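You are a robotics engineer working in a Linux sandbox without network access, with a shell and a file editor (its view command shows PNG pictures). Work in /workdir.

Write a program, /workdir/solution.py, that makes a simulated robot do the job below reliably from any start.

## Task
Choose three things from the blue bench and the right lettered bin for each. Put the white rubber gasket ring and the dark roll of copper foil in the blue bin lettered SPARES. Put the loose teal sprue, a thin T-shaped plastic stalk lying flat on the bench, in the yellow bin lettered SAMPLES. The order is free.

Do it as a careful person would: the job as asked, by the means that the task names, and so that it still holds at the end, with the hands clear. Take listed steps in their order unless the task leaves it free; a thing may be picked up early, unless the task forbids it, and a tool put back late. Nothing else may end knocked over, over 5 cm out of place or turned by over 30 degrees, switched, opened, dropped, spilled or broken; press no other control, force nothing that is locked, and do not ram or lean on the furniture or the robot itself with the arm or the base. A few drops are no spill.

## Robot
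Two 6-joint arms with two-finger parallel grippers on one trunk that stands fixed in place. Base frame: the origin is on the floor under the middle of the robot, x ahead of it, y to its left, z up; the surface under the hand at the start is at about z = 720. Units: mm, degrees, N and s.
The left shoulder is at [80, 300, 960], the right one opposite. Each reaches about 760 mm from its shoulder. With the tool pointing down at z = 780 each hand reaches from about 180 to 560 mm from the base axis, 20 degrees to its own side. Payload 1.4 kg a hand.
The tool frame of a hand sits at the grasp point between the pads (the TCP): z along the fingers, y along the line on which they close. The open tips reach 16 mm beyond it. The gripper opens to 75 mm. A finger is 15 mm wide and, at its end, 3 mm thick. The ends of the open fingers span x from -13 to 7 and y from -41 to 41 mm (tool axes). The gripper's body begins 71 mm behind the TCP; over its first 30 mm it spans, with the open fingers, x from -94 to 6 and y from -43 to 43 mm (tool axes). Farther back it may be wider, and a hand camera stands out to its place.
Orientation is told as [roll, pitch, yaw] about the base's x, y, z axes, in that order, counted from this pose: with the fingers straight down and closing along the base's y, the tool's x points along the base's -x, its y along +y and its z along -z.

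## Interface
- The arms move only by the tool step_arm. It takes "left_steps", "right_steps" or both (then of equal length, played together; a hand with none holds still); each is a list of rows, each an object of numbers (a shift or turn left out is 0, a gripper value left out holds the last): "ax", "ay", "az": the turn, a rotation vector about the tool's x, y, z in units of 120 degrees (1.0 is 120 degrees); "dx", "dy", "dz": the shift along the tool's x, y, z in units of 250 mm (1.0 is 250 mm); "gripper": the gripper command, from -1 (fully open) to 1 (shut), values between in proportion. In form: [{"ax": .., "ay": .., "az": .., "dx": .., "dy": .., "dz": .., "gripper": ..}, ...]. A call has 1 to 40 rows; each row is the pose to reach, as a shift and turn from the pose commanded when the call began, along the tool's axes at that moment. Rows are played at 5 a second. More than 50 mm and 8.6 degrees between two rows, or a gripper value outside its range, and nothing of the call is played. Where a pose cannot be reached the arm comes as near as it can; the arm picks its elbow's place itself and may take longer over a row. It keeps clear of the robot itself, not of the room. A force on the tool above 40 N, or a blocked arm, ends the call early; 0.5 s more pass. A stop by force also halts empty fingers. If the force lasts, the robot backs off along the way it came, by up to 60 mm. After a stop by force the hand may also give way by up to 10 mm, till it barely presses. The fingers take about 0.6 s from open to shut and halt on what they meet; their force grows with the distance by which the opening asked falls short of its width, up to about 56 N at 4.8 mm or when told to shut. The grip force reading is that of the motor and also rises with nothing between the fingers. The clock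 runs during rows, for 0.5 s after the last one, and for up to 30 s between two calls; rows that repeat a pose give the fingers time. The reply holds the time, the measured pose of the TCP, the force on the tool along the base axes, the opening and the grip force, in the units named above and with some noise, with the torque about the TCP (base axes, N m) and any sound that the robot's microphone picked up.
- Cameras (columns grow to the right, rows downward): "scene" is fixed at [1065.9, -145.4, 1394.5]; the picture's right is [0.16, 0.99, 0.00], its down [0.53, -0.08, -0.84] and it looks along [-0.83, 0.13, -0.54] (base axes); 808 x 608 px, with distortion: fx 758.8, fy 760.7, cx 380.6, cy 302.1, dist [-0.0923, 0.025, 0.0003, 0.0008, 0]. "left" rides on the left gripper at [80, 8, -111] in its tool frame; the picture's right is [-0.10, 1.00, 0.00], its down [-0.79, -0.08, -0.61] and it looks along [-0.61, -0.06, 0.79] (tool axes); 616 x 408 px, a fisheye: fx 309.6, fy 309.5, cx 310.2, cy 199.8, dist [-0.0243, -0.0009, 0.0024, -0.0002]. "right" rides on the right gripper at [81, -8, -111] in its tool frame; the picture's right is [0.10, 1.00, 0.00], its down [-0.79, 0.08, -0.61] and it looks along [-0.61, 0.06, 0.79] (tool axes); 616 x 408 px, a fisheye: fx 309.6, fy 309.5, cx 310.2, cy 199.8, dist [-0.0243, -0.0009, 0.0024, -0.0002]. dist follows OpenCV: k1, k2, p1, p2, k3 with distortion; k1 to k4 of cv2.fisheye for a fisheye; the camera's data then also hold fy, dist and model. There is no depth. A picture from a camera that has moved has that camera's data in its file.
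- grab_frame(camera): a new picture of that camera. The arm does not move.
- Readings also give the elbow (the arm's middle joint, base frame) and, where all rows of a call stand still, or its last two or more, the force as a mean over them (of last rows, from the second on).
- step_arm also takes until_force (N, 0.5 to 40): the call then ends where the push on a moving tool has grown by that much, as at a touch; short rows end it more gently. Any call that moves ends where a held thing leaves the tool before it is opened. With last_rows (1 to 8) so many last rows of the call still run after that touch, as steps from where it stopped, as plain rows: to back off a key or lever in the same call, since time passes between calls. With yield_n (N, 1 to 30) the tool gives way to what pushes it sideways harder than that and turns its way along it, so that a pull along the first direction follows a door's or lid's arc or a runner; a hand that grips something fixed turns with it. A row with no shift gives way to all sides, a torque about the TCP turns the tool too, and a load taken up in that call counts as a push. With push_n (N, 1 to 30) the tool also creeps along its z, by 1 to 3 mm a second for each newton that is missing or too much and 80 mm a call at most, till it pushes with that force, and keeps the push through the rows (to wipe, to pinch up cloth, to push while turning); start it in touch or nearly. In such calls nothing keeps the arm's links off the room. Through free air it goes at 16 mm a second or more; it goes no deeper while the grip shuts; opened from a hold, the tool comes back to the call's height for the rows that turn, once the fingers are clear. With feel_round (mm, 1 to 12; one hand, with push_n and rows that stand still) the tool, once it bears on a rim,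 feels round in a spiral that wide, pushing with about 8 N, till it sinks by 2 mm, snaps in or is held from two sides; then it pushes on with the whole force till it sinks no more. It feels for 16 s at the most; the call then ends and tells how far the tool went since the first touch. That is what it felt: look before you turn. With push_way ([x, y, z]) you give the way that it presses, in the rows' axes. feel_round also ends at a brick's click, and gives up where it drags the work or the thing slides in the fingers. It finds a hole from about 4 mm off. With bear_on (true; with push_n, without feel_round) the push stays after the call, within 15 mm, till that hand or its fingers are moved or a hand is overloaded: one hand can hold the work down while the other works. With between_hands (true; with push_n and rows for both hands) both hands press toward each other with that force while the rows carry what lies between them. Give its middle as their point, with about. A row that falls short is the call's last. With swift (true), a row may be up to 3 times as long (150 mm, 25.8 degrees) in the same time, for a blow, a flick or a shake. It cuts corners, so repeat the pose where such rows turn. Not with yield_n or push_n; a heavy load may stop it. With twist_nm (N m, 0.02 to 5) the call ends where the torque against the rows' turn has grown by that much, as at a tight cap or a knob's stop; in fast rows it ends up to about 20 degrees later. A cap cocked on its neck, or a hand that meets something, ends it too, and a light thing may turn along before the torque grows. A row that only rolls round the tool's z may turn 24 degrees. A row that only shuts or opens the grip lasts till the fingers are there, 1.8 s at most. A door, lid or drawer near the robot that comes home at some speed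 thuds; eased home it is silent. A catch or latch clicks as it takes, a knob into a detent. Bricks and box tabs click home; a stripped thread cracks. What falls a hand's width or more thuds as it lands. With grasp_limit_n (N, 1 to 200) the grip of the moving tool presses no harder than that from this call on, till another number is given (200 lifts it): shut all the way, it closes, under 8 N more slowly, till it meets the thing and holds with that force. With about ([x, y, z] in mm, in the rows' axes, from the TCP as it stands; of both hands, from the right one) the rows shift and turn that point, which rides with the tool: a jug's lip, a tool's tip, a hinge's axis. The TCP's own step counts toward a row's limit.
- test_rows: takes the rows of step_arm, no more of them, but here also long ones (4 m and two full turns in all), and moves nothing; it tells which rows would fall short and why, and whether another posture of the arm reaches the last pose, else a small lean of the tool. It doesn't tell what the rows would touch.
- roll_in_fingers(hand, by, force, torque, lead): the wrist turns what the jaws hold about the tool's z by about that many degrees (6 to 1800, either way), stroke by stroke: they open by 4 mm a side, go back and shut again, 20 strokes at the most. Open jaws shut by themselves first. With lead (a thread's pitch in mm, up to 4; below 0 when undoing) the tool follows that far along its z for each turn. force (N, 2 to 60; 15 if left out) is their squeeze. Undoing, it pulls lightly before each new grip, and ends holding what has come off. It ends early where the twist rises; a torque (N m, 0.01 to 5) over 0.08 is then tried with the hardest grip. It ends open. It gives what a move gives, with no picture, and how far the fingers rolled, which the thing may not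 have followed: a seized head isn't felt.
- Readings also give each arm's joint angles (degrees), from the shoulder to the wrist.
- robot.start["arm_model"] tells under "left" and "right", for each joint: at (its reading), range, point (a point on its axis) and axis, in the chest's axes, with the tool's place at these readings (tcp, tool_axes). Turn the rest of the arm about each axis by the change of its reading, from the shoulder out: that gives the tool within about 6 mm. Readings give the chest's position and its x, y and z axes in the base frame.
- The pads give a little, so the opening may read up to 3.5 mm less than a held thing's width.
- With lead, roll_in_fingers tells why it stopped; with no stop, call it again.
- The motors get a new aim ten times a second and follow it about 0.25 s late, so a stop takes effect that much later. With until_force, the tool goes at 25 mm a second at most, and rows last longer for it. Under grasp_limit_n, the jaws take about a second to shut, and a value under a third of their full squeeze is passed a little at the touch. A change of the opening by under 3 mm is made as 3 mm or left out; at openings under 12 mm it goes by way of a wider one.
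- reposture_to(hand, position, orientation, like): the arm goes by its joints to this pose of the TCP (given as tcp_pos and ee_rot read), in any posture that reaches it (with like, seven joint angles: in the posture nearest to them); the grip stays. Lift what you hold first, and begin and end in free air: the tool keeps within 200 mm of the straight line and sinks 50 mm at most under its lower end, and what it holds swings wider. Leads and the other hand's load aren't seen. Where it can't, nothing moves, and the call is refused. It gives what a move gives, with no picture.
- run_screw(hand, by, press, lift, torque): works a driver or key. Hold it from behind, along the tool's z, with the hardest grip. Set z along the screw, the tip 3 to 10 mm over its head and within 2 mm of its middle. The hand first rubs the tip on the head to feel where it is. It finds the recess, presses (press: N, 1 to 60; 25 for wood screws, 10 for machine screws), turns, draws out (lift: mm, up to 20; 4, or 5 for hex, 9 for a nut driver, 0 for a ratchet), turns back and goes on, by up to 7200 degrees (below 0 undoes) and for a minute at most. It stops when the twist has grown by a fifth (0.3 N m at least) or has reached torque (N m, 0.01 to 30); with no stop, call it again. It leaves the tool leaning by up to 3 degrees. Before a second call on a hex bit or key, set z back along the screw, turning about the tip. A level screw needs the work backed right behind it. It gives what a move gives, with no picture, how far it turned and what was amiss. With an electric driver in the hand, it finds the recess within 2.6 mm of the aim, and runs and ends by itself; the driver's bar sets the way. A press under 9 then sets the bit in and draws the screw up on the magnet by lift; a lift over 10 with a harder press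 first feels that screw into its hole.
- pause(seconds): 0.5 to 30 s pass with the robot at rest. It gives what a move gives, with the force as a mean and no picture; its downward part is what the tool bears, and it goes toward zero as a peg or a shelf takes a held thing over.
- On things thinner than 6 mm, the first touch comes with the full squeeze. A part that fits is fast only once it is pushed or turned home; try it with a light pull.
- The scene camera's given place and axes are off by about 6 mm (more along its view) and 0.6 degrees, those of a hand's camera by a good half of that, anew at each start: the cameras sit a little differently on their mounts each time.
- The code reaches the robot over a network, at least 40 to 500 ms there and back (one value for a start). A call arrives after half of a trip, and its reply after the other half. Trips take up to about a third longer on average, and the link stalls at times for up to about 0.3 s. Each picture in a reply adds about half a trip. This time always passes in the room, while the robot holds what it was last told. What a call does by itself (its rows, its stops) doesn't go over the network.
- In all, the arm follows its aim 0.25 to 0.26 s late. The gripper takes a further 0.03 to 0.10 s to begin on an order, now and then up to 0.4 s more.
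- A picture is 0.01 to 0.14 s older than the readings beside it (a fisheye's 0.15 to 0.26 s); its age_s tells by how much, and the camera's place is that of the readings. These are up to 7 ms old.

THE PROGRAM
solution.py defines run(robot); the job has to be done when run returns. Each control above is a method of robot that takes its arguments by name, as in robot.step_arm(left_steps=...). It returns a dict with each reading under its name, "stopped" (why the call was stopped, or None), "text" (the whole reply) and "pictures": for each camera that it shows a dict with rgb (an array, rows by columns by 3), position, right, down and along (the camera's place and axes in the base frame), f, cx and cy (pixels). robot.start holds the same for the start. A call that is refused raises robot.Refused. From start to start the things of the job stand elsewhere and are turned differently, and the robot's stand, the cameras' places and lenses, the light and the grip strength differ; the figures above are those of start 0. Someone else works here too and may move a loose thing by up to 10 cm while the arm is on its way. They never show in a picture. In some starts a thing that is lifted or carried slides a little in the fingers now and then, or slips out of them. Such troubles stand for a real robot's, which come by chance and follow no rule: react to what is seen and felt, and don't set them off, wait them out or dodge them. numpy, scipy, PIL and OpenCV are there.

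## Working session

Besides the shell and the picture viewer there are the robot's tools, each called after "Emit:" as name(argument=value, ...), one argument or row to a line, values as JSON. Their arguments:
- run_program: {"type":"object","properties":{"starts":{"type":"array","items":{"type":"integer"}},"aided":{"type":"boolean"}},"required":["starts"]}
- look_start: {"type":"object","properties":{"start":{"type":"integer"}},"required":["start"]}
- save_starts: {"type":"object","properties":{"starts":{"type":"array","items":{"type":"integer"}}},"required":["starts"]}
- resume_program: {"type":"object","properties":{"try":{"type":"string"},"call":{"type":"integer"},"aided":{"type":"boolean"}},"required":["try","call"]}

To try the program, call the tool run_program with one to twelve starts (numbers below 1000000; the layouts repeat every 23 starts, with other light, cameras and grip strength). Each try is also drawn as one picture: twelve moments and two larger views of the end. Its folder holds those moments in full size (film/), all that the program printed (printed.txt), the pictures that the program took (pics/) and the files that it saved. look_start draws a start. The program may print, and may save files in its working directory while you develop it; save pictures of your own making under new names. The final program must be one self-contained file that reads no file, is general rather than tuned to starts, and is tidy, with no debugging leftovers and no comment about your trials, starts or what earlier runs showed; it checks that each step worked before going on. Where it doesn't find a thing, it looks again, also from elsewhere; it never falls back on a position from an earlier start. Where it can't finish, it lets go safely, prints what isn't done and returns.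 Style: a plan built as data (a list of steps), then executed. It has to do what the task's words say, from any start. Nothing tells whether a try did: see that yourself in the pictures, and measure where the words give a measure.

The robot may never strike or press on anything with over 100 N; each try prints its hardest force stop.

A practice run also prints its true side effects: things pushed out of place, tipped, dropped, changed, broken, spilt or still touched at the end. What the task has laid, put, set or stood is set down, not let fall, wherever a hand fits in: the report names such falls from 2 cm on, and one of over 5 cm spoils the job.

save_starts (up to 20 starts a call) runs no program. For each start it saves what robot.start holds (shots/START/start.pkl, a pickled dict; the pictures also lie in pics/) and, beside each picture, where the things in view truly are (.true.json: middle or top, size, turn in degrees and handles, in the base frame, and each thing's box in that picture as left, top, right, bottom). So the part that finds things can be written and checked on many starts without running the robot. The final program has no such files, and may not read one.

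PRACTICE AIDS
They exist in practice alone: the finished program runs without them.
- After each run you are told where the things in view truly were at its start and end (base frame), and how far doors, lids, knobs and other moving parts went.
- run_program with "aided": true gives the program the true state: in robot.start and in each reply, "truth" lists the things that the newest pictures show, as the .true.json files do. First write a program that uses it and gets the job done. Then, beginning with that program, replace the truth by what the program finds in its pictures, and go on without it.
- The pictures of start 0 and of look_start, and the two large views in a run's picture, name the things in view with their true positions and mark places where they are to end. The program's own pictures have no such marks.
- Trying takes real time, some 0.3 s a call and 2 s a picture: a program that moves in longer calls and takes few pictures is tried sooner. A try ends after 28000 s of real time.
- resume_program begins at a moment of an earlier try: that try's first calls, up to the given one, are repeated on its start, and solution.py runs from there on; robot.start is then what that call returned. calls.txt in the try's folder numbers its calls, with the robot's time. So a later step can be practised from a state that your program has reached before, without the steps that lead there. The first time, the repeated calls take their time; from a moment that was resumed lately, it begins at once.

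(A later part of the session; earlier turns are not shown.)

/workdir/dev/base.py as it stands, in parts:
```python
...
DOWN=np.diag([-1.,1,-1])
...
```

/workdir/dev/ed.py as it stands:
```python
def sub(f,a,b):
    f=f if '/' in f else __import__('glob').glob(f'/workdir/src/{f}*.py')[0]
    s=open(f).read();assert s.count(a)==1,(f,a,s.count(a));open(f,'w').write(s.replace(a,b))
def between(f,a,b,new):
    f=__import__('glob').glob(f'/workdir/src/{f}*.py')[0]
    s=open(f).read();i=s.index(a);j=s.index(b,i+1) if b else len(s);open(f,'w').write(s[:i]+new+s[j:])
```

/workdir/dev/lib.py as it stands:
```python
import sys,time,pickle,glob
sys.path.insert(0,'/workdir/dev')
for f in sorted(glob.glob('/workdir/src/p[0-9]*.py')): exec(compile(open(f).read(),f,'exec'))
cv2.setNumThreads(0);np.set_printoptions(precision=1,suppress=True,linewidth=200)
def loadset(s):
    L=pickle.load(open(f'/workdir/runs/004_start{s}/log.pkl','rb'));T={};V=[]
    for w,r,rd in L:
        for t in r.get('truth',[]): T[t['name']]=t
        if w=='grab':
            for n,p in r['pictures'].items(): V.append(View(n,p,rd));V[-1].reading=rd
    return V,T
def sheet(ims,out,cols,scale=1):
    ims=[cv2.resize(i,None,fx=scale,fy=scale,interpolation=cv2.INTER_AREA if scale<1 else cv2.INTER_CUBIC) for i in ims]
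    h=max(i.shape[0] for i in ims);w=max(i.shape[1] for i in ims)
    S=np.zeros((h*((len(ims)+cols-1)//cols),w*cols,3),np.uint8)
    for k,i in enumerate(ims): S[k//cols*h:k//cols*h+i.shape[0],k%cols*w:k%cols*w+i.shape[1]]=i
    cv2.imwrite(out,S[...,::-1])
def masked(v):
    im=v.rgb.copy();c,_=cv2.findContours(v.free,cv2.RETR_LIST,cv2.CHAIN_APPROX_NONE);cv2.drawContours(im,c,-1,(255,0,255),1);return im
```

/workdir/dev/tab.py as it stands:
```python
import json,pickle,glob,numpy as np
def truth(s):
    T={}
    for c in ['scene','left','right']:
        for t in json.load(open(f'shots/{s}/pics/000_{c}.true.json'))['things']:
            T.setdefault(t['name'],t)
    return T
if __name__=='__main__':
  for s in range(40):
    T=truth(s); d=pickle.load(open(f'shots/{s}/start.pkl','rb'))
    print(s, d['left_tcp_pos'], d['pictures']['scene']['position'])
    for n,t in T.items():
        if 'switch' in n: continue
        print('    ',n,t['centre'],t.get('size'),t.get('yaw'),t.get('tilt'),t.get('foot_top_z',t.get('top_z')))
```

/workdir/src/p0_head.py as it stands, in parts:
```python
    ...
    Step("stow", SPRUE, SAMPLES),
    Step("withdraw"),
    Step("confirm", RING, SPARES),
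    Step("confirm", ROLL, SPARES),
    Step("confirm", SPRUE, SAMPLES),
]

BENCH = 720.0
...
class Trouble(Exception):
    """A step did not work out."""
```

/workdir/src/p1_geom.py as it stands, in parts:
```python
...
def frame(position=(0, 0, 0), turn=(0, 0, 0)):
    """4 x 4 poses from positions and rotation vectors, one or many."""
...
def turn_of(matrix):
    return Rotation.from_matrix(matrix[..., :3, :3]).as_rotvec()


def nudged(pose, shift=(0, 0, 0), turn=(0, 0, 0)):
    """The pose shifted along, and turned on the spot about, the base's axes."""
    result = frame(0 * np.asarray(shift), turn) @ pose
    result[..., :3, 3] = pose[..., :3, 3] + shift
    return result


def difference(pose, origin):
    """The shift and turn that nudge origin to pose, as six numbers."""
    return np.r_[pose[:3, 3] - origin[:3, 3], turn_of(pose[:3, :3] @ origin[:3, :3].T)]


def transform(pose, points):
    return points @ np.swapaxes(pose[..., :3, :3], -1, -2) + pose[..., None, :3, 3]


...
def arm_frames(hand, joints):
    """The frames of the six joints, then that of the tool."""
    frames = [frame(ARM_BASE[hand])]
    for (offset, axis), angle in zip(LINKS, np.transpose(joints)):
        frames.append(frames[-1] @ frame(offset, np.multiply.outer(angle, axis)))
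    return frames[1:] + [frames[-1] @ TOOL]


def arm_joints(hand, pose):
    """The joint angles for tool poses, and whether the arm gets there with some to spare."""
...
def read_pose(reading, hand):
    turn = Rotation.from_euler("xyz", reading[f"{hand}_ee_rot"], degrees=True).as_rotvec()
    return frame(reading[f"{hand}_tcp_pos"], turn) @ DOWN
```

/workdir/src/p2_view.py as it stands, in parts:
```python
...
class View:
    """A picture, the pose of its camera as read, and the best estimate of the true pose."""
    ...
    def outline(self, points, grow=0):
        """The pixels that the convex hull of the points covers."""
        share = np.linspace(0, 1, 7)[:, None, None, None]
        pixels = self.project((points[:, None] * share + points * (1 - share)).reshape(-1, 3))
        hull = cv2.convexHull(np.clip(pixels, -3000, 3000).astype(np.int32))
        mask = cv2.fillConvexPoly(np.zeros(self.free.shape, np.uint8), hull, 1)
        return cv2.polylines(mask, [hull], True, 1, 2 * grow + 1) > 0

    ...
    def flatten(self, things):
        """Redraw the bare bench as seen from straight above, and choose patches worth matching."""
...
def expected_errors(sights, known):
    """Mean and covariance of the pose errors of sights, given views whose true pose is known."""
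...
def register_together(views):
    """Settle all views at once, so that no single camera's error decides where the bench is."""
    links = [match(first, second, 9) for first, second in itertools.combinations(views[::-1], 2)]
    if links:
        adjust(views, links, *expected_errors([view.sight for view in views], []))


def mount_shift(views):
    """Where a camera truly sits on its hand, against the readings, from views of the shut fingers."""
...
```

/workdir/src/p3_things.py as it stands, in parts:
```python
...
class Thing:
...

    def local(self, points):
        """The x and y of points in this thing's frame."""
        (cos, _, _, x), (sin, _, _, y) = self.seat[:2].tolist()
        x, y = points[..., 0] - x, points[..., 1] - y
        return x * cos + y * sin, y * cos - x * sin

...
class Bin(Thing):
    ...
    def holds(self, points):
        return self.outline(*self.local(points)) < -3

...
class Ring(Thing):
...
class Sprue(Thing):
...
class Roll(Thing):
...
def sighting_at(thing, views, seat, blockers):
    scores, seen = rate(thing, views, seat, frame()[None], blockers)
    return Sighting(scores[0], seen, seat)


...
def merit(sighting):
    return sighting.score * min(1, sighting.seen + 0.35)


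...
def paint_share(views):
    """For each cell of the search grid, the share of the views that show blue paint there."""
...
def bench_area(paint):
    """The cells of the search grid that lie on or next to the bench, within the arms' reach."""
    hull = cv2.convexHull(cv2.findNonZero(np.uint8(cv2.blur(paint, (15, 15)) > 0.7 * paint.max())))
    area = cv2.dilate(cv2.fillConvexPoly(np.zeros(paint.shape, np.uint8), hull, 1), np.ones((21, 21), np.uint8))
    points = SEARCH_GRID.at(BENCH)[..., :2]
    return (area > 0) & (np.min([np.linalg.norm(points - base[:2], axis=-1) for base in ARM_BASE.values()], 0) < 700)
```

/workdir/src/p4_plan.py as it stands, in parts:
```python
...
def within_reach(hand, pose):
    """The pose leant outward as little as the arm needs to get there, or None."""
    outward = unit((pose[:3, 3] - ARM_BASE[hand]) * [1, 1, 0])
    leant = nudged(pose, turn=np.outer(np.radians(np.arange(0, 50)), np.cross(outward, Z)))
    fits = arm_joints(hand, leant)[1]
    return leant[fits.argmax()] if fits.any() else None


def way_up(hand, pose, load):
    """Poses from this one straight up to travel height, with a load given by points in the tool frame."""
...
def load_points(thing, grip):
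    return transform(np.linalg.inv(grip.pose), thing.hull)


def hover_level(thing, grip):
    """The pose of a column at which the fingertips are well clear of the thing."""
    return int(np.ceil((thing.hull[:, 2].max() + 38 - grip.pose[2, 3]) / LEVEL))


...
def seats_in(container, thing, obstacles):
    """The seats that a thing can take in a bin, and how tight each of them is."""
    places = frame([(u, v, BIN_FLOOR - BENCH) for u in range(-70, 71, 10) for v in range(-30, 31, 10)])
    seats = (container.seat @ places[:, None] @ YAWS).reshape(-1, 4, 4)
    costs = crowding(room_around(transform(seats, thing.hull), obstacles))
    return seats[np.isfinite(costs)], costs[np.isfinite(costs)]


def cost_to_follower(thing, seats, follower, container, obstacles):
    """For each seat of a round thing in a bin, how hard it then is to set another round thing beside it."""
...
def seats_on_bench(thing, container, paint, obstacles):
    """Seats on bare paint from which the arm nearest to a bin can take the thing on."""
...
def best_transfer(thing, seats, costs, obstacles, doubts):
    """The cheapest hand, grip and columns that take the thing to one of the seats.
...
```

```bash
cd /workdir && cat > src/p5_arms.py <<'E'


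# ---------------------------------------------------------------- moving the arms

NO_LOAD = np.empty((0, 3))


def filled_in(poses, stride):
    """The rows that lead through the poses, from the first on, in steps of at most stride."""
    rows = []
    for start, end in zip(poses, poses[1:]):
        step = difference(end, start)
        count = int(max(np.linalg.norm(step[:3]) / stride, np.linalg.norm(step[3:]) / 0.12)) + 1
        rows += [nudged(start, *np.split(step * (k + 1) / count, 2)) for k in range(count)]
    return rows


def lookout(hand, azimuth, radius=255, height=1010, yaw=0):
    """A pose high over the bench; the angles are in degrees, toward the hand's own side."""
    side = np.radians(1 if hand == "left" else -1)
    position = ARM_BASE[hand] * [1, 1, 0] + [radius * np.cos(side * azimuth), radius * np.sin(side * azimuth), height]
    return within_reach(hand, frame(position, side * (azimuth + yaw) * Z) @ DOWN)


class Arms:
    """Moves the hands to true poses, through what the matched views tell of the arms' errors."""

    def __init__(self, robot):
        self.robot, self.reading = robot, robot.start
        self.commands = {hand: self.read(hand) for hand in HANDS}
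        self.mounts = {hand: frame(CAMERA) for hand in HANDS}
        self.loads = {hand: NO_LOAD for hand in HANDS}
        self.known = []

    def read(self, hand):
        return read_pose(self.reading, hand)

    def gap(self, hand):
        return self.reading[f"{hand}_gripper_width"]

    def corrected(self, hand, poses, at, sign):
        """The poses with the errors that the arm has at others added or taken off."""
        mount = self.mounts[hand]
        errors = expected_errors([(hand, pose, pose @ mount) for pose in at], self.known)[0].reshape(-1, 6)
        return nudged(poses @ mount, *np.hsplit(sign * errors, 2)) @ np.linalg.inv(mount)

    def pose(self, hand):
        read = self.read(hand)[None]
        return self.corrected(hand, read, read, 1)[0]

    def as_read(self, hand, poses):
        """What the arm reads when it is truly at the poses."""
        return self.corrected(hand, poses, self.corrected(hand, poses, poses, -1), -1)

    def play(self, paths, gap=None, **options):
        """Run rows of read poses, allowing for how far each hand trails its command. Returns why it stopped."""
        count, steps = max(map(len, paths.values())) + 1, {}
        grip = {} if gap is None else {"gripper": 1 - 2 * gap / FULL_GAP}
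        for hand, path in paths.items():
            lag = difference(self.commands[hand], self.read(hand))
            aims = nudged(np.array([path[min(k, len(path) - 1)] for k in range(count)]), lag[:3], lag[3:])
            local = np.linalg.inv(self.commands[hand]) @ aims
            rows = np.c_[local[:, :3, 3] / 250, turn_of(local) / np.radians(120)].tolist()
            steps[f"{hand}_steps"] = [dict(zip(("dx", "dy", "dz", "ax", "ay", "az"), row), **grip) for row in rows]
            self.commands[hand] = aims[-1]
        self.reading = self.robot.step_arm(**steps, **options)
        for hand in paths:
            lag = difference(self.commands[hand], self.read(hand))
            if self.reading["stopped"] or np.linalg.norm(lag[:3]) > 30 or np.linalg.norm(lag[3:]) > 0.12:
                self.commands[hand] = self.read(hand)
        return self.reading["stopped"]

    def play_freely(self, paths, gap=None):
        stopped = self.play(paths, gap)
        if stopped:
            raise Trouble(f"a move was stopped ({stopped})")

    def set_gap(self, hand, gap, **options):
        self.play({hand: [self.read(hand)] * 3}, gap, **options)

    def rows_through(self, hand, poses, stride):
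        return filled_in([self.read(hand), *self.as_read(hand, np.array(poses))], stride)

    def follow(self, hand, poses, stride=22):
        self.play_freely({hand: self.rows_through(hand, poses, stride)})

    def miss(self, hand, pose):
        """How far the fingertips or the hand's body are from where the pose puts them."""
        error = difference(self.pose(hand), pose)
        return max(np.linalg.norm(error[:3]), 100 * np.linalg.norm(error[3:]))

    def settle(self, hand, pose, tolerance):
        for _ in range(3):
            if self.miss(hand, pose) < tolerance:
                return
            self.follow(hand, [pose])
        if self.miss(hand, pose) > tolerance + 6:
            raise Trouble(f"the {hand} hand does not get to its place")

    def rise(self, hand):
        way = way_up(hand, nudged(self.pose(hand), 12 * Z), self.loads[hand])
        if len(way) > 1:
            self.follow(hand, way)

    def travel(self, goals, gap=None):
        """Take hands up to travel height, then by their joints to their goals."""
        paths = {}
        for hand in goals:
            self.rise(hand)
        for hand, goal in goals.items():
            start, end = self.read(hand), self.as_read(hand, goal[None])[0]
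            joints = np.linspace(arm_joints(hand, start)[0], arm_joints(hand, end)[0], 7)
            paths[hand] = filled_in([start, *arm_frames(hand, joints)[-1][1:-1], end], 36)
        self.play_freely(paths, gap)

    def press_down(self, hand, force, rows):
        """Creep straight down until the hand bears lightly on what is below."""
        pose = self.pose(hand)
        self.play({hand: [self.read(hand)] * rows}, push_n=force, push_way=(-pose[2, :3]).tolist())
        self.commands[hand] = self.read(hand)
E
cat > src/p6_job.py <<'E'


# ---------------------------------------------------------------- the job

ATTEMPTS = 7
PARKED = {hand: lookout(hand, 20) for hand in HANDS}
SURVEY = [{hand: lookout(hand, 10) for hand in HANDS},
          {hand: lookout(hand, -35, yaw=20) for hand in HANDS},
          {"left": lookout("left", 45), "right": lookout("right", 35, yaw=-25)}]
FURTHER_LOOKOUTS = [(hand, lookout(hand, azimuth, radius, height, yaw))
                    for azimuth, radius, height, yaw in ((-35, 380, 960, 0), (0, 380, 960, 0), (-15, 255, 1010, -30),
                                                         (40, 350, 970, 0), (-60, 330, 980, 30))
                    for hand in HANDS]


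class Moved(Trouble):
    """Something is no longer where it was seen."""


class Job:
    """The steps of the plan, and what is known about the bench."""

    def __init__(self, robot):
        self.robot, self.arms = robot, Arms(robot)
        self.bins = [Bin(SAMPLES, "yellow"), Bin(SPARES, "blue")]
        self.things = {thing.name: thing for thing in self.bins + [Roll(ROLL), Ring(RING), Sprue(SPRUE)]}
        self.references, self.paint, self.area = [], None, None

    def others(self, thing=None):
        return [other for other in self.things.values() if other is not thing and other.seat is not None]

    def blockers(self, thing):
        return [other for other in self.others(thing) if other.top > BENCH + 30]

    # ---- seeing

    def picture(self, camera):
        return View(camera, self.robot.grab_frame(camera=camera)["pictures"][camera], self.arms.reading)

    def look(self, camera):
        """A new view with its true pose."""
        view = self.picture(camera)
        for hand, load in self.arms.loads.items():
            if len(load):
                view.free[view.outline(transform(self.arms.read(hand), load), 8)] = 0
        if camera == "scene":
            view.pose = self.references[0].pose
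            return view
        view.read = view.tool @ self.arms.mounts[camera]
        register(view, self.references, self.arms.known, self.others())
        if view.matched:
            self.arms.known.append(view)
        return view

    def recheck(self, thing, views):
        """Bring a thing's seat up to date. Returns whether the views show it."""
        blockers, best = self.blockers(thing), Sighting(0, 0, None)
        if thing.seat is not None:
            best = refine(thing, views, thing.seat, blockers)
        if merit(best) < thing.plain + 0.15:
            elsewhere = search(thing, views, blockers, [] if thing in self.bins else self.known_bins(), self.area)
            best = elsewhere if merit(elsewhere) > merit(best) + 0.12 else best
        if merit(best) >= thing.plain:
            thing.seat = best.seat
        return merit(best) >= thing.plain

    def known_bins(self):
        return [container for container in self.bins if container.seat is not None]

    def watch(self, things, views):
        """Raise Moved if the views show that some of the things have clearly been moved."""
        moved = []
        for thing in things:
            before, score = thing.seat, sighting_at(thing, views, thing.seat, self.blockers(thing)).score
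            self.recheck(thing, views)
            gain = sighting_at(thing, views, thing.seat, self.blockers(thing)).score - score
            if thing.shift_from(before) > 15 and gain > 0.15:
                moved.append(thing.name)
            else:
                thing.seat = before
        if moved:
            raise Moved("moved: " + ", ".join(moved))

    def locate(self, thing):
        """Look for a thing whose seat is not known, from one place after another."""
        if thing.seat is not None:
            return
        self.arms.travel(PARKED)
        views = [self.look(camera) for camera in ("scene", *HANDS)]
        stations = [self.over(container) for container in self.known_bins()] + FURTHER_LOOKOUTS
        while not self.recheck(thing, views) and not self.recheck(thing, views[-1:]):
            if not stations:
                raise Trouble(f"the {thing.name} is nowhere to be seen")
            hand, pose = stations.pop(0)
            self.bring(hand, pose)
            views.append(self.look(hand))

    @staticmethod
    def over(container):
        """The nearer hand, and its pose for looking into a bin."""
        hand = min(HANDS, key=lambda hand: np.linalg.norm(ARM_BASE[hand] - container.seat[:3, 3]))
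        x, y = (container.seat[:3, 3] - ARM_BASE[hand])[:2]
        azimuth = np.degrees(np.arctan2(y, x)) * (1 if hand == "left" else -1)
        return hand, lookout(hand, azimuth, np.clip(np.hypot(x, y) + 30, 300, 500), 930)

    # ---- handling

    def bring(self, hand, pose, gap=None):
        """Take one hand to a pose, with the other one parked."""
        for other in HANDS:
            if other != hand and self.arms.miss(other, PARKED[other]) > 40:
                self.arms.travel({other: PARKED[other]})
        self.arms.travel({hand: pose}, gap)

    def choose_transfer(self, thing, container, doubts):
        """Straight into the bin if that is feasible, else to a better place on the bench."""
        obstacles = self.others(thing)
        seats, costs = seats_in(container, thing, obstacles)
        for step in PLAN:
            follower = self.things.get(step.thing)
            if (step.action, step.bin) == ("stow", container.name) and follower in obstacles \
                    and not container.holds(follower.seat[:3, 3]):
                extra = cost_to_follower(thing, seats, follower, container, obstacles)
                costs = costs + extra - extra.min(initial=np.inf)
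        transfer = best_transfer(thing, seats, costs, obstacles, doubts)
        if transfer.cost > 80:
            seats, costs = seats_on_bench(thing, container, self.paint, obstacles)
            relay = best_transfer(thing, seats, costs + 25 + DETOUR, obstacles, doubts)
            transfer = min(transfer, relay, key=lambda option: option.cost)
        if not np.isfinite(transfer.cost):
            raise Trouble(f"no hand can take the {thing.name} to the {container.name}")
        return transfer

    def aim(self, thing, views, seat):
        """The seat, moved to where the views show the thing."""
        if not self.recheck(thing, views[:1]) and not self.recheck(thing, views):
            thing.seat = None
            raise Moved(f"the {thing.name} is not where it was")
        if thing.shift_from(seat) > 12:
            raise Moved(f"moved: {thing.name}")
        return frame(thing.seat[:3, 3], turn_of(seat if thing.round else thing.seat))

    def check_grip(self, hand, thing):
        if not thing.held_gaps[0] <= self.arms.gap(hand) <= thing.held_gaps[1]:
            raise Trouble(f"the {thing.name} is not in the fingers")

    def pick(self, thing, transfer):
        arms, hand, grip = self.arms, transfer.hand, thing.grips[transfer.grip]
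        column, hover = np.linalg.inv(transfer.pick.seat) @ transfer.pick.poses, hover_level(thing, grip)
        self.bring(hand, transfer.pick.poses[-1], thing.gap)
        views = [self.look(hand), self.look("scene")]
        self.watch(self.blockers(thing), views)
        seat = self.aim(thing, views, transfer.pick.seat)
        arms.follow(hand, seat @ column[:hover - 1:-1])
        arms.settle(hand, seat @ column[hover], 4)
        seat = self.aim(thing, [self.look(hand)], seat)
        arms.settle(hand, seat @ column[hover], 2)
        if thing.top - seat[2, 3] < 20:
            arms.follow(hand, seat @ [*column[hover - 1:0:-1], nudged(column[0], 6 * Z)], 8)
            arms.press_down(hand, 2, 6)
        else:
            arms.follow(hand, seat @ column[hover - 1::-1], 8)
        arms.set_gap(hand, 0)
        thing.seat = None
        self.check_grip(hand, thing)
        arms.loads[hand] = load_points(thing, grip)
        arms.follow(hand, seat @ column[1:], 15)
        self.check_grip(hand, thing)

    def place(self, thing, transfer):
        arms, hand, (_, seat, column) = self.arms, transfer.hand, transfer.place
        hover = hover_level(thing, thing.grips[transfer.grip])
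        self.bring(hand, column[-1])
        self.watch(self.known_bins(), [self.look(hand), self.look("scene")])
        arms.settle(hand, column[-1], 3)
        middle = len(column) // 2
        arms.follow(hand, column[-2:middle - 1:-1], 15)
        self.check_grip(hand, thing)
        arms.follow(hand, [*column[middle - 1:0:-1], nudged(column[0], 10 * Z)], 12)
        self.check_grip(hand, thing)
        arms.press_down(hand, 2, 8)
        arms.set_gap(hand, thing.gap)
        arms.loads[hand], thing.seat = NO_LOAD, seat
        arms.follow(hand, column[1:hover + 1], 12)
        seen = self.recheck(thing, [self.look(hand)])
        arms.follow(hand, column[hover + 1:])
        if not seen and not self.recheck(thing, [self.look(hand), self.look("scene")]):
            thing.seat = None

    def let_go(self):
        for hand in HANDS:
            self.arms.set_gap(hand, 30 if self.arms.gap(hand) < 30 else FULL_GAP)
            self.arms.loads[hand] = NO_LOAD
            self.arms.rise(hand)

    # ---- the steps

    def survey(self):
        """Look over the bench with both hands, calibrate the arms and find everything."""
        views = []
        for poses in SURVEY:
            self.arms.travel(poses, gap=0)
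            views += [self.picture(hand) for hand in HANDS]
        self.references = [self.picture("scene")]
        self.references[0].flatten([])
        for hand in HANDS:
            own = [view for view in views if view.camera == hand]
            self.arms.mounts[hand] = frame(mount_shift(own)) @ np.linalg.inv(own[0].tool) @ own[0].read
            for view in own:
                view.read = view.tool @ self.arms.mounts[hand]
        for view in 2 * (views[2:] + views[:2]):
            if not view.matched:
                register(view, self.references, [], [])
                self.references += [view] * view.matched
        register_together(self.references)
        self.arms.known = self.references[1:]
        self.paint = paint_share(self.references)
        self.area = bench_area(self.paint)
        for thing in self.things.values():
            self.recheck(thing, self.references)
        for view in self.references:
            view.flatten(self.others())

    def stow(self, thing, container):
        """Take a thing to its bin, until it is seen there."""
        doubts = Counter()
        for _ in range(ATTEMPTS):
            for needed in (*self.bins, thing):
                self.locate(needed)
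            if container.holds(thing.seat[:3, 3]):
                return
            transfer = self.choose_transfer(thing, container, doubts)
            try:
                self.pick(thing, transfer)
                self.place(thing, transfer)
            except Trouble as trouble:
                print(f"{thing.name}: {trouble}")
                doubts[transfer.hand, transfer.grip] += 0 if isinstance(trouble, Moved) else 5
                self.let_go()
        raise Trouble("too many attempts")

    def confirm(self, thing, container):
        """Look into the bin once more, and fetch the thing again if it is not there."""
        hand, pose = self.over(container)
        self.bring(hand, pose, 0)
        views = [self.look(hand), self.look("scene")]
        if thing.seat is not None and not self.recheck(thing, views) \
                and sighting_at(thing, views, thing.seat, self.blockers(thing)).seen > 0.5:
            thing.seat = None
        self.stow(thing, container)

    def withdraw(self):
        self.arms.travel(PARKED, FULL_GAP)


def run(robot):
    job = Job(robot)
    for step in PLAN:
        try:
            getattr(job, step.action)(*(job.things[name] for name in step[1:] if name))
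        except (Trouble, robot.Refused) as trouble:
            print(f"Not done: {' '.join(filter(None, step))}: {trouble}")
            job.let_go()
E
python3 - <<'E'
import sys;sys.path.insert(0,'dev')
from ed import *
sub('p0','''    Step("withdraw"),
''','')
sub('p0','''    Step("confirm", SPRUE, SAMPLES),
''','''    Step("confirm", SPRUE, SAMPLES),
    Step("withdraw"),
''')
sub('p3','''    def local(self, points):''','''    def shift_from(self, seat):
        """How far any part of it is from where it would be in that seat."""
        points = np.zeros((1, 3)) if self.round else self.hull
        return np.linalg.norm(transform(self.seat, points) - transform(seat, points), axis=1).max()

    def local(self, points):''')
E
cat > dev/wrap.py <<'E'


# ---- development wrapper
import sys as _sys, time as _time, pickle as _pickle, traceback as _tb
_run = run
_log = []
_out = None
np.set_printoptions(precision=1, suppress=True, linewidth=220)
cv2.setNumThreads(0)
def _say(*a): print(*a, file=_out, flush=True)
def _seat(s): return None if s is None else np.r_[s[:3, 3], np.degrees(np.arctan2(s[1, 0], s[0, 0]))]
class _Spy:
    def __init__(s, robot): s._r = robot; s.start = robot.start; s.Refused = robot.Refused; s.truth = {}
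    def __getattr__(s, name):
        def call(**k):
            r = getattr(s._r, name)(**k); _log.append((name, k, r))
            for t in r.get('truth', []):
                o = s.truth.get(t['name'])
                if o and np.linalg.norm(np.subtract(o['centre'], t['centre'])) > 3: _say('      TRUTH', t['name'], t['centre'], t.get('yaw'), t.get('tilt'))
                s.truth[t['name']] = t
            return r
        return call
def _trace(cls, name, after):
    f = getattr(cls, name)
    def g(self, *a, **k):
        r = f(self, *a, **k); after(self, r, *a, **k); return r
    setattr(cls, name, g)
def _play(s, r, paths, gap=None, **o):
    for h, p in paths.items():
        R = s.reading
        _say(f"{len(_log):3d} {R['time_s']:5.1f} {h[0]} n{len(p):2d} at{s.pose(h)[:3,3]} err{difference(s.read(h), p[-1])*[1,1,1,57,57,57]} lag{difference(s.commands[h], s.read(h))*[1,1,1,57,57,57]} F{R[h+'_ft_force']} w{R[h+'_gripper_width']} g{R[h+'_grip_force']} {gap if gap is not None else ''} {[k for k in o] or ''} {r or ''}")
_trace(Arms, 'play', _play)
_register = register
def register(view, refs, known, things):
    m = expected_errors([view.sight], known)[0]; _register(view, refs, known, things)
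    tool = view.pose @ np.linalg.inv(view.read) @ view.tool; exp = nudged(view.read, m[:3], m[3:]) @ np.linalg.inv(view.read) @ view.tool
    _say(f"{len(_log):3d}   view {view.camera} {'ok' if view.matched else 'UNMATCHED'} surprise at tcp {difference(tool, exp)*[1,1,1,57,57,57]}")
_refine, _search, _depth = refine, search, [0]
def refine(t, views, seat, b):
    r = _refine(t, views, seat, b)
    if not _depth[0]: _say(f"      refine {t.name} {[v.camera[0] for v in views]} {r.score:.2f}/{r.seen:.2f} {_seat(r.seat)} shift {_seat(r.seat)-_seat(seat)}")
    return r
def search(t, views, *a):
    _depth[0] = 1; r = _search(t, views, *a); _depth[0] = 0
    _say(f"      search {t.name} {len(views)} {r.score:.2f}/{r.seen:.2f} {_seat(r.seat)}"); return r
def _chosen(s, t, thing, c, d):
    g = thing.grips[t.grip].pose
    _say(f"   PLAN {thing.name} {t.hand} cost {t.cost:.0f} lean {-np.degrees(np.arcsin(g[2,0])):.0f} tilt {np.degrees(np.arcsin(g[2,1])):.0f} from {t.pick.poses[0][:3,3]} to {t.place.poses[0][:3,3]} seat {_seat(t.place.seat)}")
_trace(Job, 'choose_transfer', _chosen)
def run(robot):
    global _out
    _out = open('out.txt', 'w'); t0 = _time.process_time(); real = _sys.stdout
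    class Tee:
        def write(s, x): real.write(x); _out.write(x)
        def flush(s): pass
    _sys.stdout = Tee(); _log.append(('start', None, robot.start))
    try: _run(_Spy(robot))
    except Exception: _tb.print_exc(file=_sys.stdout)
    _say('cpu', _time.process_time() - t0); _sys.stdout = real
    _pickle.dump(_log, open('log.pkl', 'wb'))
E
cat > dev/build.sh <<'E'
#!/bin/bash
cd /workdir
python3 - "$1" <<'P'
import glob,sys
s='\n\n\n'.join(open(f).read().strip('\n') for f in sorted(glob.glob('src/p[0-9]*.py')))+'\n'
if sys.argv[1]=='dev': s+=open('dev/wrap.py').read()
open('solution.py','w').write(s)
P
python3 -c "import runpy;runpy.run_path('solution.py')" && wc -l solution.py
E
chmod +x dev/build.sh; dev/build.sh dev
```

```text
1334 solution.py
```

Emit:
run_program(
  starts=[200],
  aided=true,
)

```text
start 200: the program ran to its end; ended at 794 s after 298 calls; force stops 0; side effects: none; picture: runs/005_start200/film.png
truly, at the start (base frame, mm): gasket ring middle [405.0, 315.0, 723.0]; spares bin middle [517.0, 186.0, 782.0], turned -179.0 degrees; roll of copper foil middle [530.0, -111.0, 762.0], turned 77.0 degrees; plastic sprue middle [389.0, -117.0, 723.0], turned -90.0 degrees; sample bin middle [499.0, -279.0, 782.0], turned -91.0 degrees; gasket pick middle [657.0, -302.0, 728.0], turned -86.0 degrees; white rag middle [645.0, -88.0, 724.0], its own corners [[658.0, -6.0, 728.0], [702.0, -151.0, 722.0], [618.0, -160.0, 724.0], [583.0, -38.0, 723.0]], 91% lying open; gasket tray middle [715.0, -530.0, 731.0], turned -90.0 degrees
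truly, at the end (base frame, mm): gasket ring middle [395.0, 358.0, 723.0]; spares bin middle [517.0, 186.0, 782.0], turned -179.0 degrees; roll of copper foil middle [533.0, 214.0, 766.0], turned 116.0 degrees; plastic sprue middle [486.0, -277.0, 727.0], turned -91.0 degrees; sample bin middle [499.0, -277.0, 782.0], turned -91.0 degrees
truly, parts that move: heated die of the foil press slides from 0 (shut) to 56 (open) mm: -0 at the start, -0 to -0 on the way, -0 at the end; power switch of the foil press turns from 0 (shut) to 90 (open) degrees: 90 at the start, 90 to 90 on the way, 90 at the end; heat switch of the foil press turns from 0 (shut) to 90 (open) degrees: 90 at the start, 90 to 90 on the way, 90 at the end
gasket ring: the gasket ring is not in the fingers
gasket ring: the gasket ring is not in the fingers
gasket ring: the gasket ring is not in the fingers
gasket ring: the gasket ring is not in the fingers
gasket ring: the gasket ring is not in the fingers
gasket ring: the gasket ring is not in the fingers
gasket ring: the gasket ring is not in the fingers
Not done: stow gasket ring SPARES bin: too many attempts
roll of copper foil: the roll of copper foil is not in the fingers
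gasket ring: the gasket ring is not in the fingers
gasket ring: the gasket ring is not in the fingers
gasket ring: the gasket ring is not in the fingers
Not done: confirm gasket ring SPARES bin: the gasket ring is nowhere to be seen
```

```bash
cd /workdir && wc -l src/*; sed 's/  */ /g' runs/005_start200/out.txt | head -75 | cut -c1-200
```

```text
   43 src/p0_head.py
  145 src/p1_geom.py
  315 src/p2_view.py
  259 src/p3_things.py
  129 src/p4_plan.py
  120 src/p5_arms.py
  263 src/p6_job.py
 1274 total
 2 2.2 l n 6 at[ 311.8 344.8 1006.6] err[ 0.7 0.5 -3.4 0.1 0.3 -0.6] lag[-0.7 -0.5 3.4 -0.1 -0.3 0.6] F[0.1, -0.7, -1.5] w0.0 g45.5 0 
 2 2.2 r n 6 at[ 309.2 -342.8 1006.7] err[-1.9 1.5 -3.3 -0.1 0.6 0.4] lag[ 1.9 -1.5 3.3 0.1 -0.6 -0.4] F[-1.0, 0.2, -1.6] w0.0 g41.2 0 
 5 5.8 l n 6 at[ 270.8 152.6 1012. ] err[ 1.9 -1.1 2. -0.1 -0.1 0.4] lag[-2.6 0.6 1.4 -0. -0.2 0.2] F[0.5, 1.2, -0.6] w0.0 g45.6 0 
 5 5.8 r n 6 at[ 271.3 -154.5 1012.8] err[ 2.4 -0.8 2.8 0.1 -0.1 -0.3] lag[-0.5 -0.7 0.5 -0. -0.5 -0.1] F[0.5, -0.6, -1.7] w0.0 g40.7 0 
 8 10.6 l n12 at[ 239.1 482. 1011.7] err[-1.2 1.7 1.7 0. 0. 0.2] lag[-1.4 -1.1 -0.3 -0. -0.2 0. ] F[4.3, 3.0, 2.3] w0.0 g45.0 0 
 8 10.6 r n12 at[ 268.4 -447.8 1012.3] err[-0.5 -1.5 2.3 -0.4 -0.6 -0. ] lag[-0. 0.8 -1.8 0.4 0.1 -0.1] F[2.9, 0.5, 2.3] w0.0 g40.7 0 
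 11 view left ok surprise at tcp [-9.4 3.6 -2.3 1.6 1.8 -1.4]
 11 view right ok surprise at tcp [-13.4 -0.5 3.2 1.5 0.3 -1. ]
 11 view left ok surprise at tcp [-16.7 -0.2 1.9 -2. 2. -1.8]
 11 view right ok surprise at tcp [-5.8 -1.7 2.3 1.9 -1.6 -0.7]
 11 view left ok surprise at tcp [-14.7 -0.8 0.6 0.1 2.2 -1.8]
 11 view right ok surprise at tcp [-7.8 -0.3 2.9 1.8 -1. -0.8]
 search SAMPLES bin 7 0.79/1.00 [ 497.9 -272.1 720. 0. ]
 search SPARES bin 7 0.77/0.78 [510. 191. 720. -88.8]
 search roll of copper foil 7 0.63/1.00 [ 526.4 -104.3 720. 0. ]
 search gasket ring 7 0.98/1.00 [397.1 320.5 720. 0. ]
 search sprue 7 0.92/1.00 [ 387.3 -112.6 720. 0.7]
 PLAN gasket ring left cost 32 lean -10 tilt 0 from [372.1 335.3 737.1] to [517.8 250.9 741.1] seat [488.8 250.6 724. -88.8]
 12 44.7 r n 6 at[ 299.3 -386.9 1008.4] err[-0.3 0.3 -1.7 0.8 0.1 -0.2] lag[ 0.3 0.5 -0.1 -0.5 0. 0.1] F[-3.2, 0.6, -2.1] w0.0 g40.7 
 13 48.2 l n12 at[370.2 335.9 899.8] err[-2. 0.7 2.7 0.4 -0.6 -0.1] lag[ 1.4 -1.6 -3.1 -0.4 0.4 0. ] F[-3.4, 0.1, 0.6] w25.9 g0.0 26.0 
 14 view left ok surprise at tcp [ 1.1 1.1 0.5 0.2 -0.3 0.3]
 refine SAMPLES bin ['l', 's'] 0.80/1.00 [ 497.1 -272.7 720. -0. ] shift [-0.8 -0.6 0. -0.1]
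 refine SPARES bin ['l', 's'] 0.79/0.75 [509.8 191. 720. -88.8] shift [-0.2 -0. 0. 0. ]
 refine roll of copper foil ['l', 's'] 0.86/1.00 [ 527.9 -104.1 720. 0. ] shift [1.6 0.3 0. 0. ]
 refine gasket ring ['l'] 1.00/1.00 [396.8 319.4 720. 0. ] shift [-0.3 -1.2 0. 0. ]
 16 53.0 l n 7 at[375.1 334. 775.3] err[ 3.3 -0.2 -1.8 -0. -0. -0.2] lag[-1.9 -1.5 -1.4 -0.4 0.4 0.3] F[-1.2, 1.3, 2.7] w25.9 g0.0 
 17 view left UNMATCHED surprise at tcp [0. 0. 0. 0. 0. 0.]
 refine gasket ring ['l'] 1.00/0.78 [394.2 319.3 720. 0. ] shift [-2.7 -0. 0. 0. ]
 18 55.5 l n 1 at[364.2 331.9 771. ] err[-4.9 -2.1 -6.3 -0.4 1.4 -0.1] lag[ 3. 0.6 4.9 -0. -0.9 0.4] F[2.8, 0.5, -1.2] w25.9 g0.1 
 19 56.8 l n 1 at[368.7 332.9 775.8] err[-0.5 -1.2 -1.3 -0. 0.2 0.1] lag[ 3.5 1.8 6.3 0. -1.1 0.2] F[0.8, 0.3, -1.9] w25.9 g0.0 
 20 59.0 l n 5 at[374.3 336.7 753.1] err[ 4.9 2.6 10.2 0.3 -1.5 0.2] lag[-1.4 -0.8 -3.9 -0.3 0.3 0. ] F[-1.1, 0.0, 1.9] w25.9 g0.1 
 21 61.2 l n 6 at[373.5 336.2 738.4] err[ -0.5 -0.5 -14.7 0. 0.2 -0. ] lag[-0.9 -0.3 10.8 -0.3 0.1 0.1] F[-1.7, -0.5, 1.6] w25.9 g0.0 ['push_n', 'push_way'] 
 22 63.1 l n 3 at[373.5 335.9 738. ] err[ 0. -0.3 -0.4 0. 0. 0. ] lag[0. 0.3 0.4 0. 0. 0. ] F[-1.6, -1.2, 2.6] w0.0 g45.4 0 
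gasket ring: the gasket ring is not in the fingers
 TRUTH gasket ring [396.0, 324.0, 732.0] None None
 23 65.2 l n 3 at[372.9 335.9 737.1] err[-0.6 0. -0.9 0. -0.1 0. ] lag[ 0.6 0.3 1.3 -0. 0.1 -0. ] F[1.4, -0.2, 0.5] w30.1 g0.0 30 
 TRUTH gasket ring [396.0, 325.0, 723.0] None None
 24 68.0 l n 8 at[371. 336.5 883.8] err[-1.8 0.7 -5.5 -0.4 1.2 0.1] lag[ 2.4 -0.4 6.8 0.4 -1. -0.1] F[1.9, 1.2, -0.7] w30.1 g0.0 
 25 69.8 r n 3 at[ 299.9 -387. 1008.4] err[ 0. -0.1 -0.1 0. 0. 0. ] lag[-0.3 0.6 -0.1 -0.3 0.1 -0. ] F[-1.2, 0.4, -1.4] w30.1 g0.0 30 
 26 73.0 l n10 at[ 303.8 386.1 1010.7] err[ 4.1 -1.2 0.8 -0.3 -0.2 -0. ] lag[-1.8 0.6 5.9 0.7 -0.8 -0.1] F[0.8, -0.5, -1.6] w30.1 g0.0 
 26 73.0 r n 6 at[ 299.6 -386.9 1008.5] err[-0. 0.3 -1.5 0.4 0.3 0. ] lag[-0.3 0.3 1.4 -0.7 -0.2 -0.1] F[0.8, -1.3, 0.4] w30.1 g0.1 
 28 view left ok surprise at tcp [-0.3 -0.7 0.1 -0.2 0. -0. ]
 29 view right ok surprise at tcp [ 0.2 -0.5 0.2 0.1 -0.1 -0.3]
 search gasket ring 3 1.00/1.00 [387.3 329.1 720. 0. ]
 PLAN gasket ring left cost 33 lean -10 tilt 12 from [361.1 329.4 737.6] to [525.2 241. 741.6] seat [499. 240.8 724. -88.8]
 30 92.2 l n12 at[357.6 333. 903.9] err[-3.6 3.7 6.4 0.9 -1.1 -0.3] lag[ 1.8 -3.1 -0.5 -0.2 0.3 0.2] F[-1.2, 0.5, 0.8] w25.9 g0.0 26.0 
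 31 view left ok surprise at tcp [ 0.7 0.8 0.3 0.2 -0.2 0.1]
 refine SAMPLES bin ['l', 's'] 0.80/1.00 [ 497. -272.7 720. -0.1] shift [-0.9 -0.6 0. -0.1]
 refine SPARES bin ['l', 's'] 0.80/0.75 [510.2 191. 720. -88.6] shift [ 0.2 -0. 0. 0.2]
 refine roll of copper foil ['l', 's'] 0.84/1.00 [ 528.2 -103.9 720. 0. ] shift [1.8 0.5 0. 0. ]
 refine gasket ring ['l'] 1.00/1.00 [387.8 329.6 720. 0. ] shift [0.5 0.5 0. 0. ]
 33 98.4 l n 7 at[363.2 329.5 778.6] err[ 1.6 -0.5 1.1 0.3 -0.1 0.1] lag[ 0.2 -2.6 -1.6 -0.5 0.4 0.1] F[-0.4, 0.9, 1.8] w25.9 g0.1 
 34 view left UNMATCHED surprise at tcp [0. 0. 0. 0. 0. 0.]
 refine gasket ring ['l'] 1.00/0.69 [385.6 328.4 720. 0. ] shift [-2.2 -1.2 0. 0. ]
 35 101.1 l n 1 at[359.4 327.9 776.2] err[ 0.1 -0.8 -1.4 -0.1 0.4 0.1] lag[ 0.1 -1.8 -0.2 -0.4 -0. 0.1] F[0.7, -0.6, -0.1] w25.9 g0.0 
 36 103.2 l n 5 at[359.4 328.3 744.2] err[ 0.1 -0.4 0.7 0.1 -0.3 0.2] lag[ 0. -1.5 -0.8 -0.5 0.2 -0.1] F[-1.3, 0.0, 2.2] w25.9 g0.0 
 37 105.5 l n 6 at[358.6 328.1 733.5] err[ -0.6 -0.1 -10.8 -0.1 0.2 -0. ] lag[ 0.6 -1.4 10. -0.3 0. -0.1] F[-1.3, 0.6, 5.1] w25.9 g0.0 ['push_n', 'push_way'] 
 TRUTH gasket ring [395.0, 322.0, 724.0] None None
 38 107.4 l n 3 at[358.2 327.5 732.3] err[-0.4 -0.6 -1.2 -0.4 0.2 0.1] lag[ 0.4 0.6 1.2 0.4 -0.2 -0.1] F[-1.4, 0.3, 3.7] w0.3 g58.7 0 
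gasket ring: the gasket ring is not in the fingers
 39 109.3 l n 3 at[351.6 327. 734.4] err[-6.6 -0.5 1.8 -0. 1.7 -0.1] lag[ 7. 1.1 -0.6 0.4 -1.8 0. ] F[-0.6, 1.8, 5.0] w29.4 g0.0 30 
 40 112.2 l n 9 at[355.4 327.6 892.3] err[ 3.9 0.7 -14. 0.3 -0.9 0.1] lag[ 3.1 0.4 13.4 0.1 -0.9 -0.1] F[1.0, 0.5, -2.4] w29.4 g0.0 
 41 114.1 r n 3 at[ 300.1 -386.5 1009. ] err[0.1 0.1 0. 0. 0. 0. ] lag[-0.6 -0.3 1. -0.7 -0.1 -0.2] F[0.1, -1.3, 0.5] w74.9 g0.0 75.0 
 42 117.7 l n12 at[ 303.7 386.9 1012.5] err[ 4. -0.2 2.5 -1. -0.4 -0.1] lag[-1. 0.6 10.7 1.1 -0.6 -0. ] F[-0.9, -1.3, -3.1] w29.4 g0.0 
 42 117.7 r n 6 at[ 300.3 -387.7 1009.3] err[ 0.7 -0.5 -0.7 0. 0. -0.1] lag[-1.2 0.2 1.7 -0.7 -0.2 -0.1] F[2.2, -0.1, -0.3] w74.9 g0.1 
 44 view left ok surprise at tcp [ 0.2 -0.1 0. -0. -0. 0. ]
 45 view right ok surprise at tcp [-0.5 -0.3 -0.2 0. 0.1 0. ]
 search gasket ring 3 1.00/1.00 [386.2 326.5 720. 0. ]
 PLAN gasket ring left cost 35 lean 0 tilt 0 from [364.3 345.6 736. ] to [502. 138.8 740. ] seat [531. 141.4 724. 91.2]
 46 144.7 l n 6 at[362. 347.7 904.7] err[-2.5 2.1 8.7 0.5 -0.9 -0.3] lag[ 1.4 -1.5 2. 0.6 0.3 0.3] F[-0.9, 0.4, 1.9] w26.6 g0.0 26.0 
 47 view left ok surprise at tcp [-0.2 0.4 -0.2 0.1 0.1 0.1]
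 refine SAMPLES bin ['l', 's'] 0.80/1.00 [ 497. -272.7 720. -0.1] shift [-0.9 -0.6 0. -0.1]
 refine SPARES bin ['l', 's'] 0.65/0.74 [510. 191.7 720. -89.5] shift [-0. 0.7 0. -0.7]
 refine roll of copper foil ['l', 's'] 0.86/1.00 [ 527.9 -104. 720. 0. ] shift [1.6 0.3 0. 0. ]
 refine gasket ring ['l'] 1.00/1.00 [386.5 327.4 720. 0. ] shift [0.2 0.9 0. 0. ]
```

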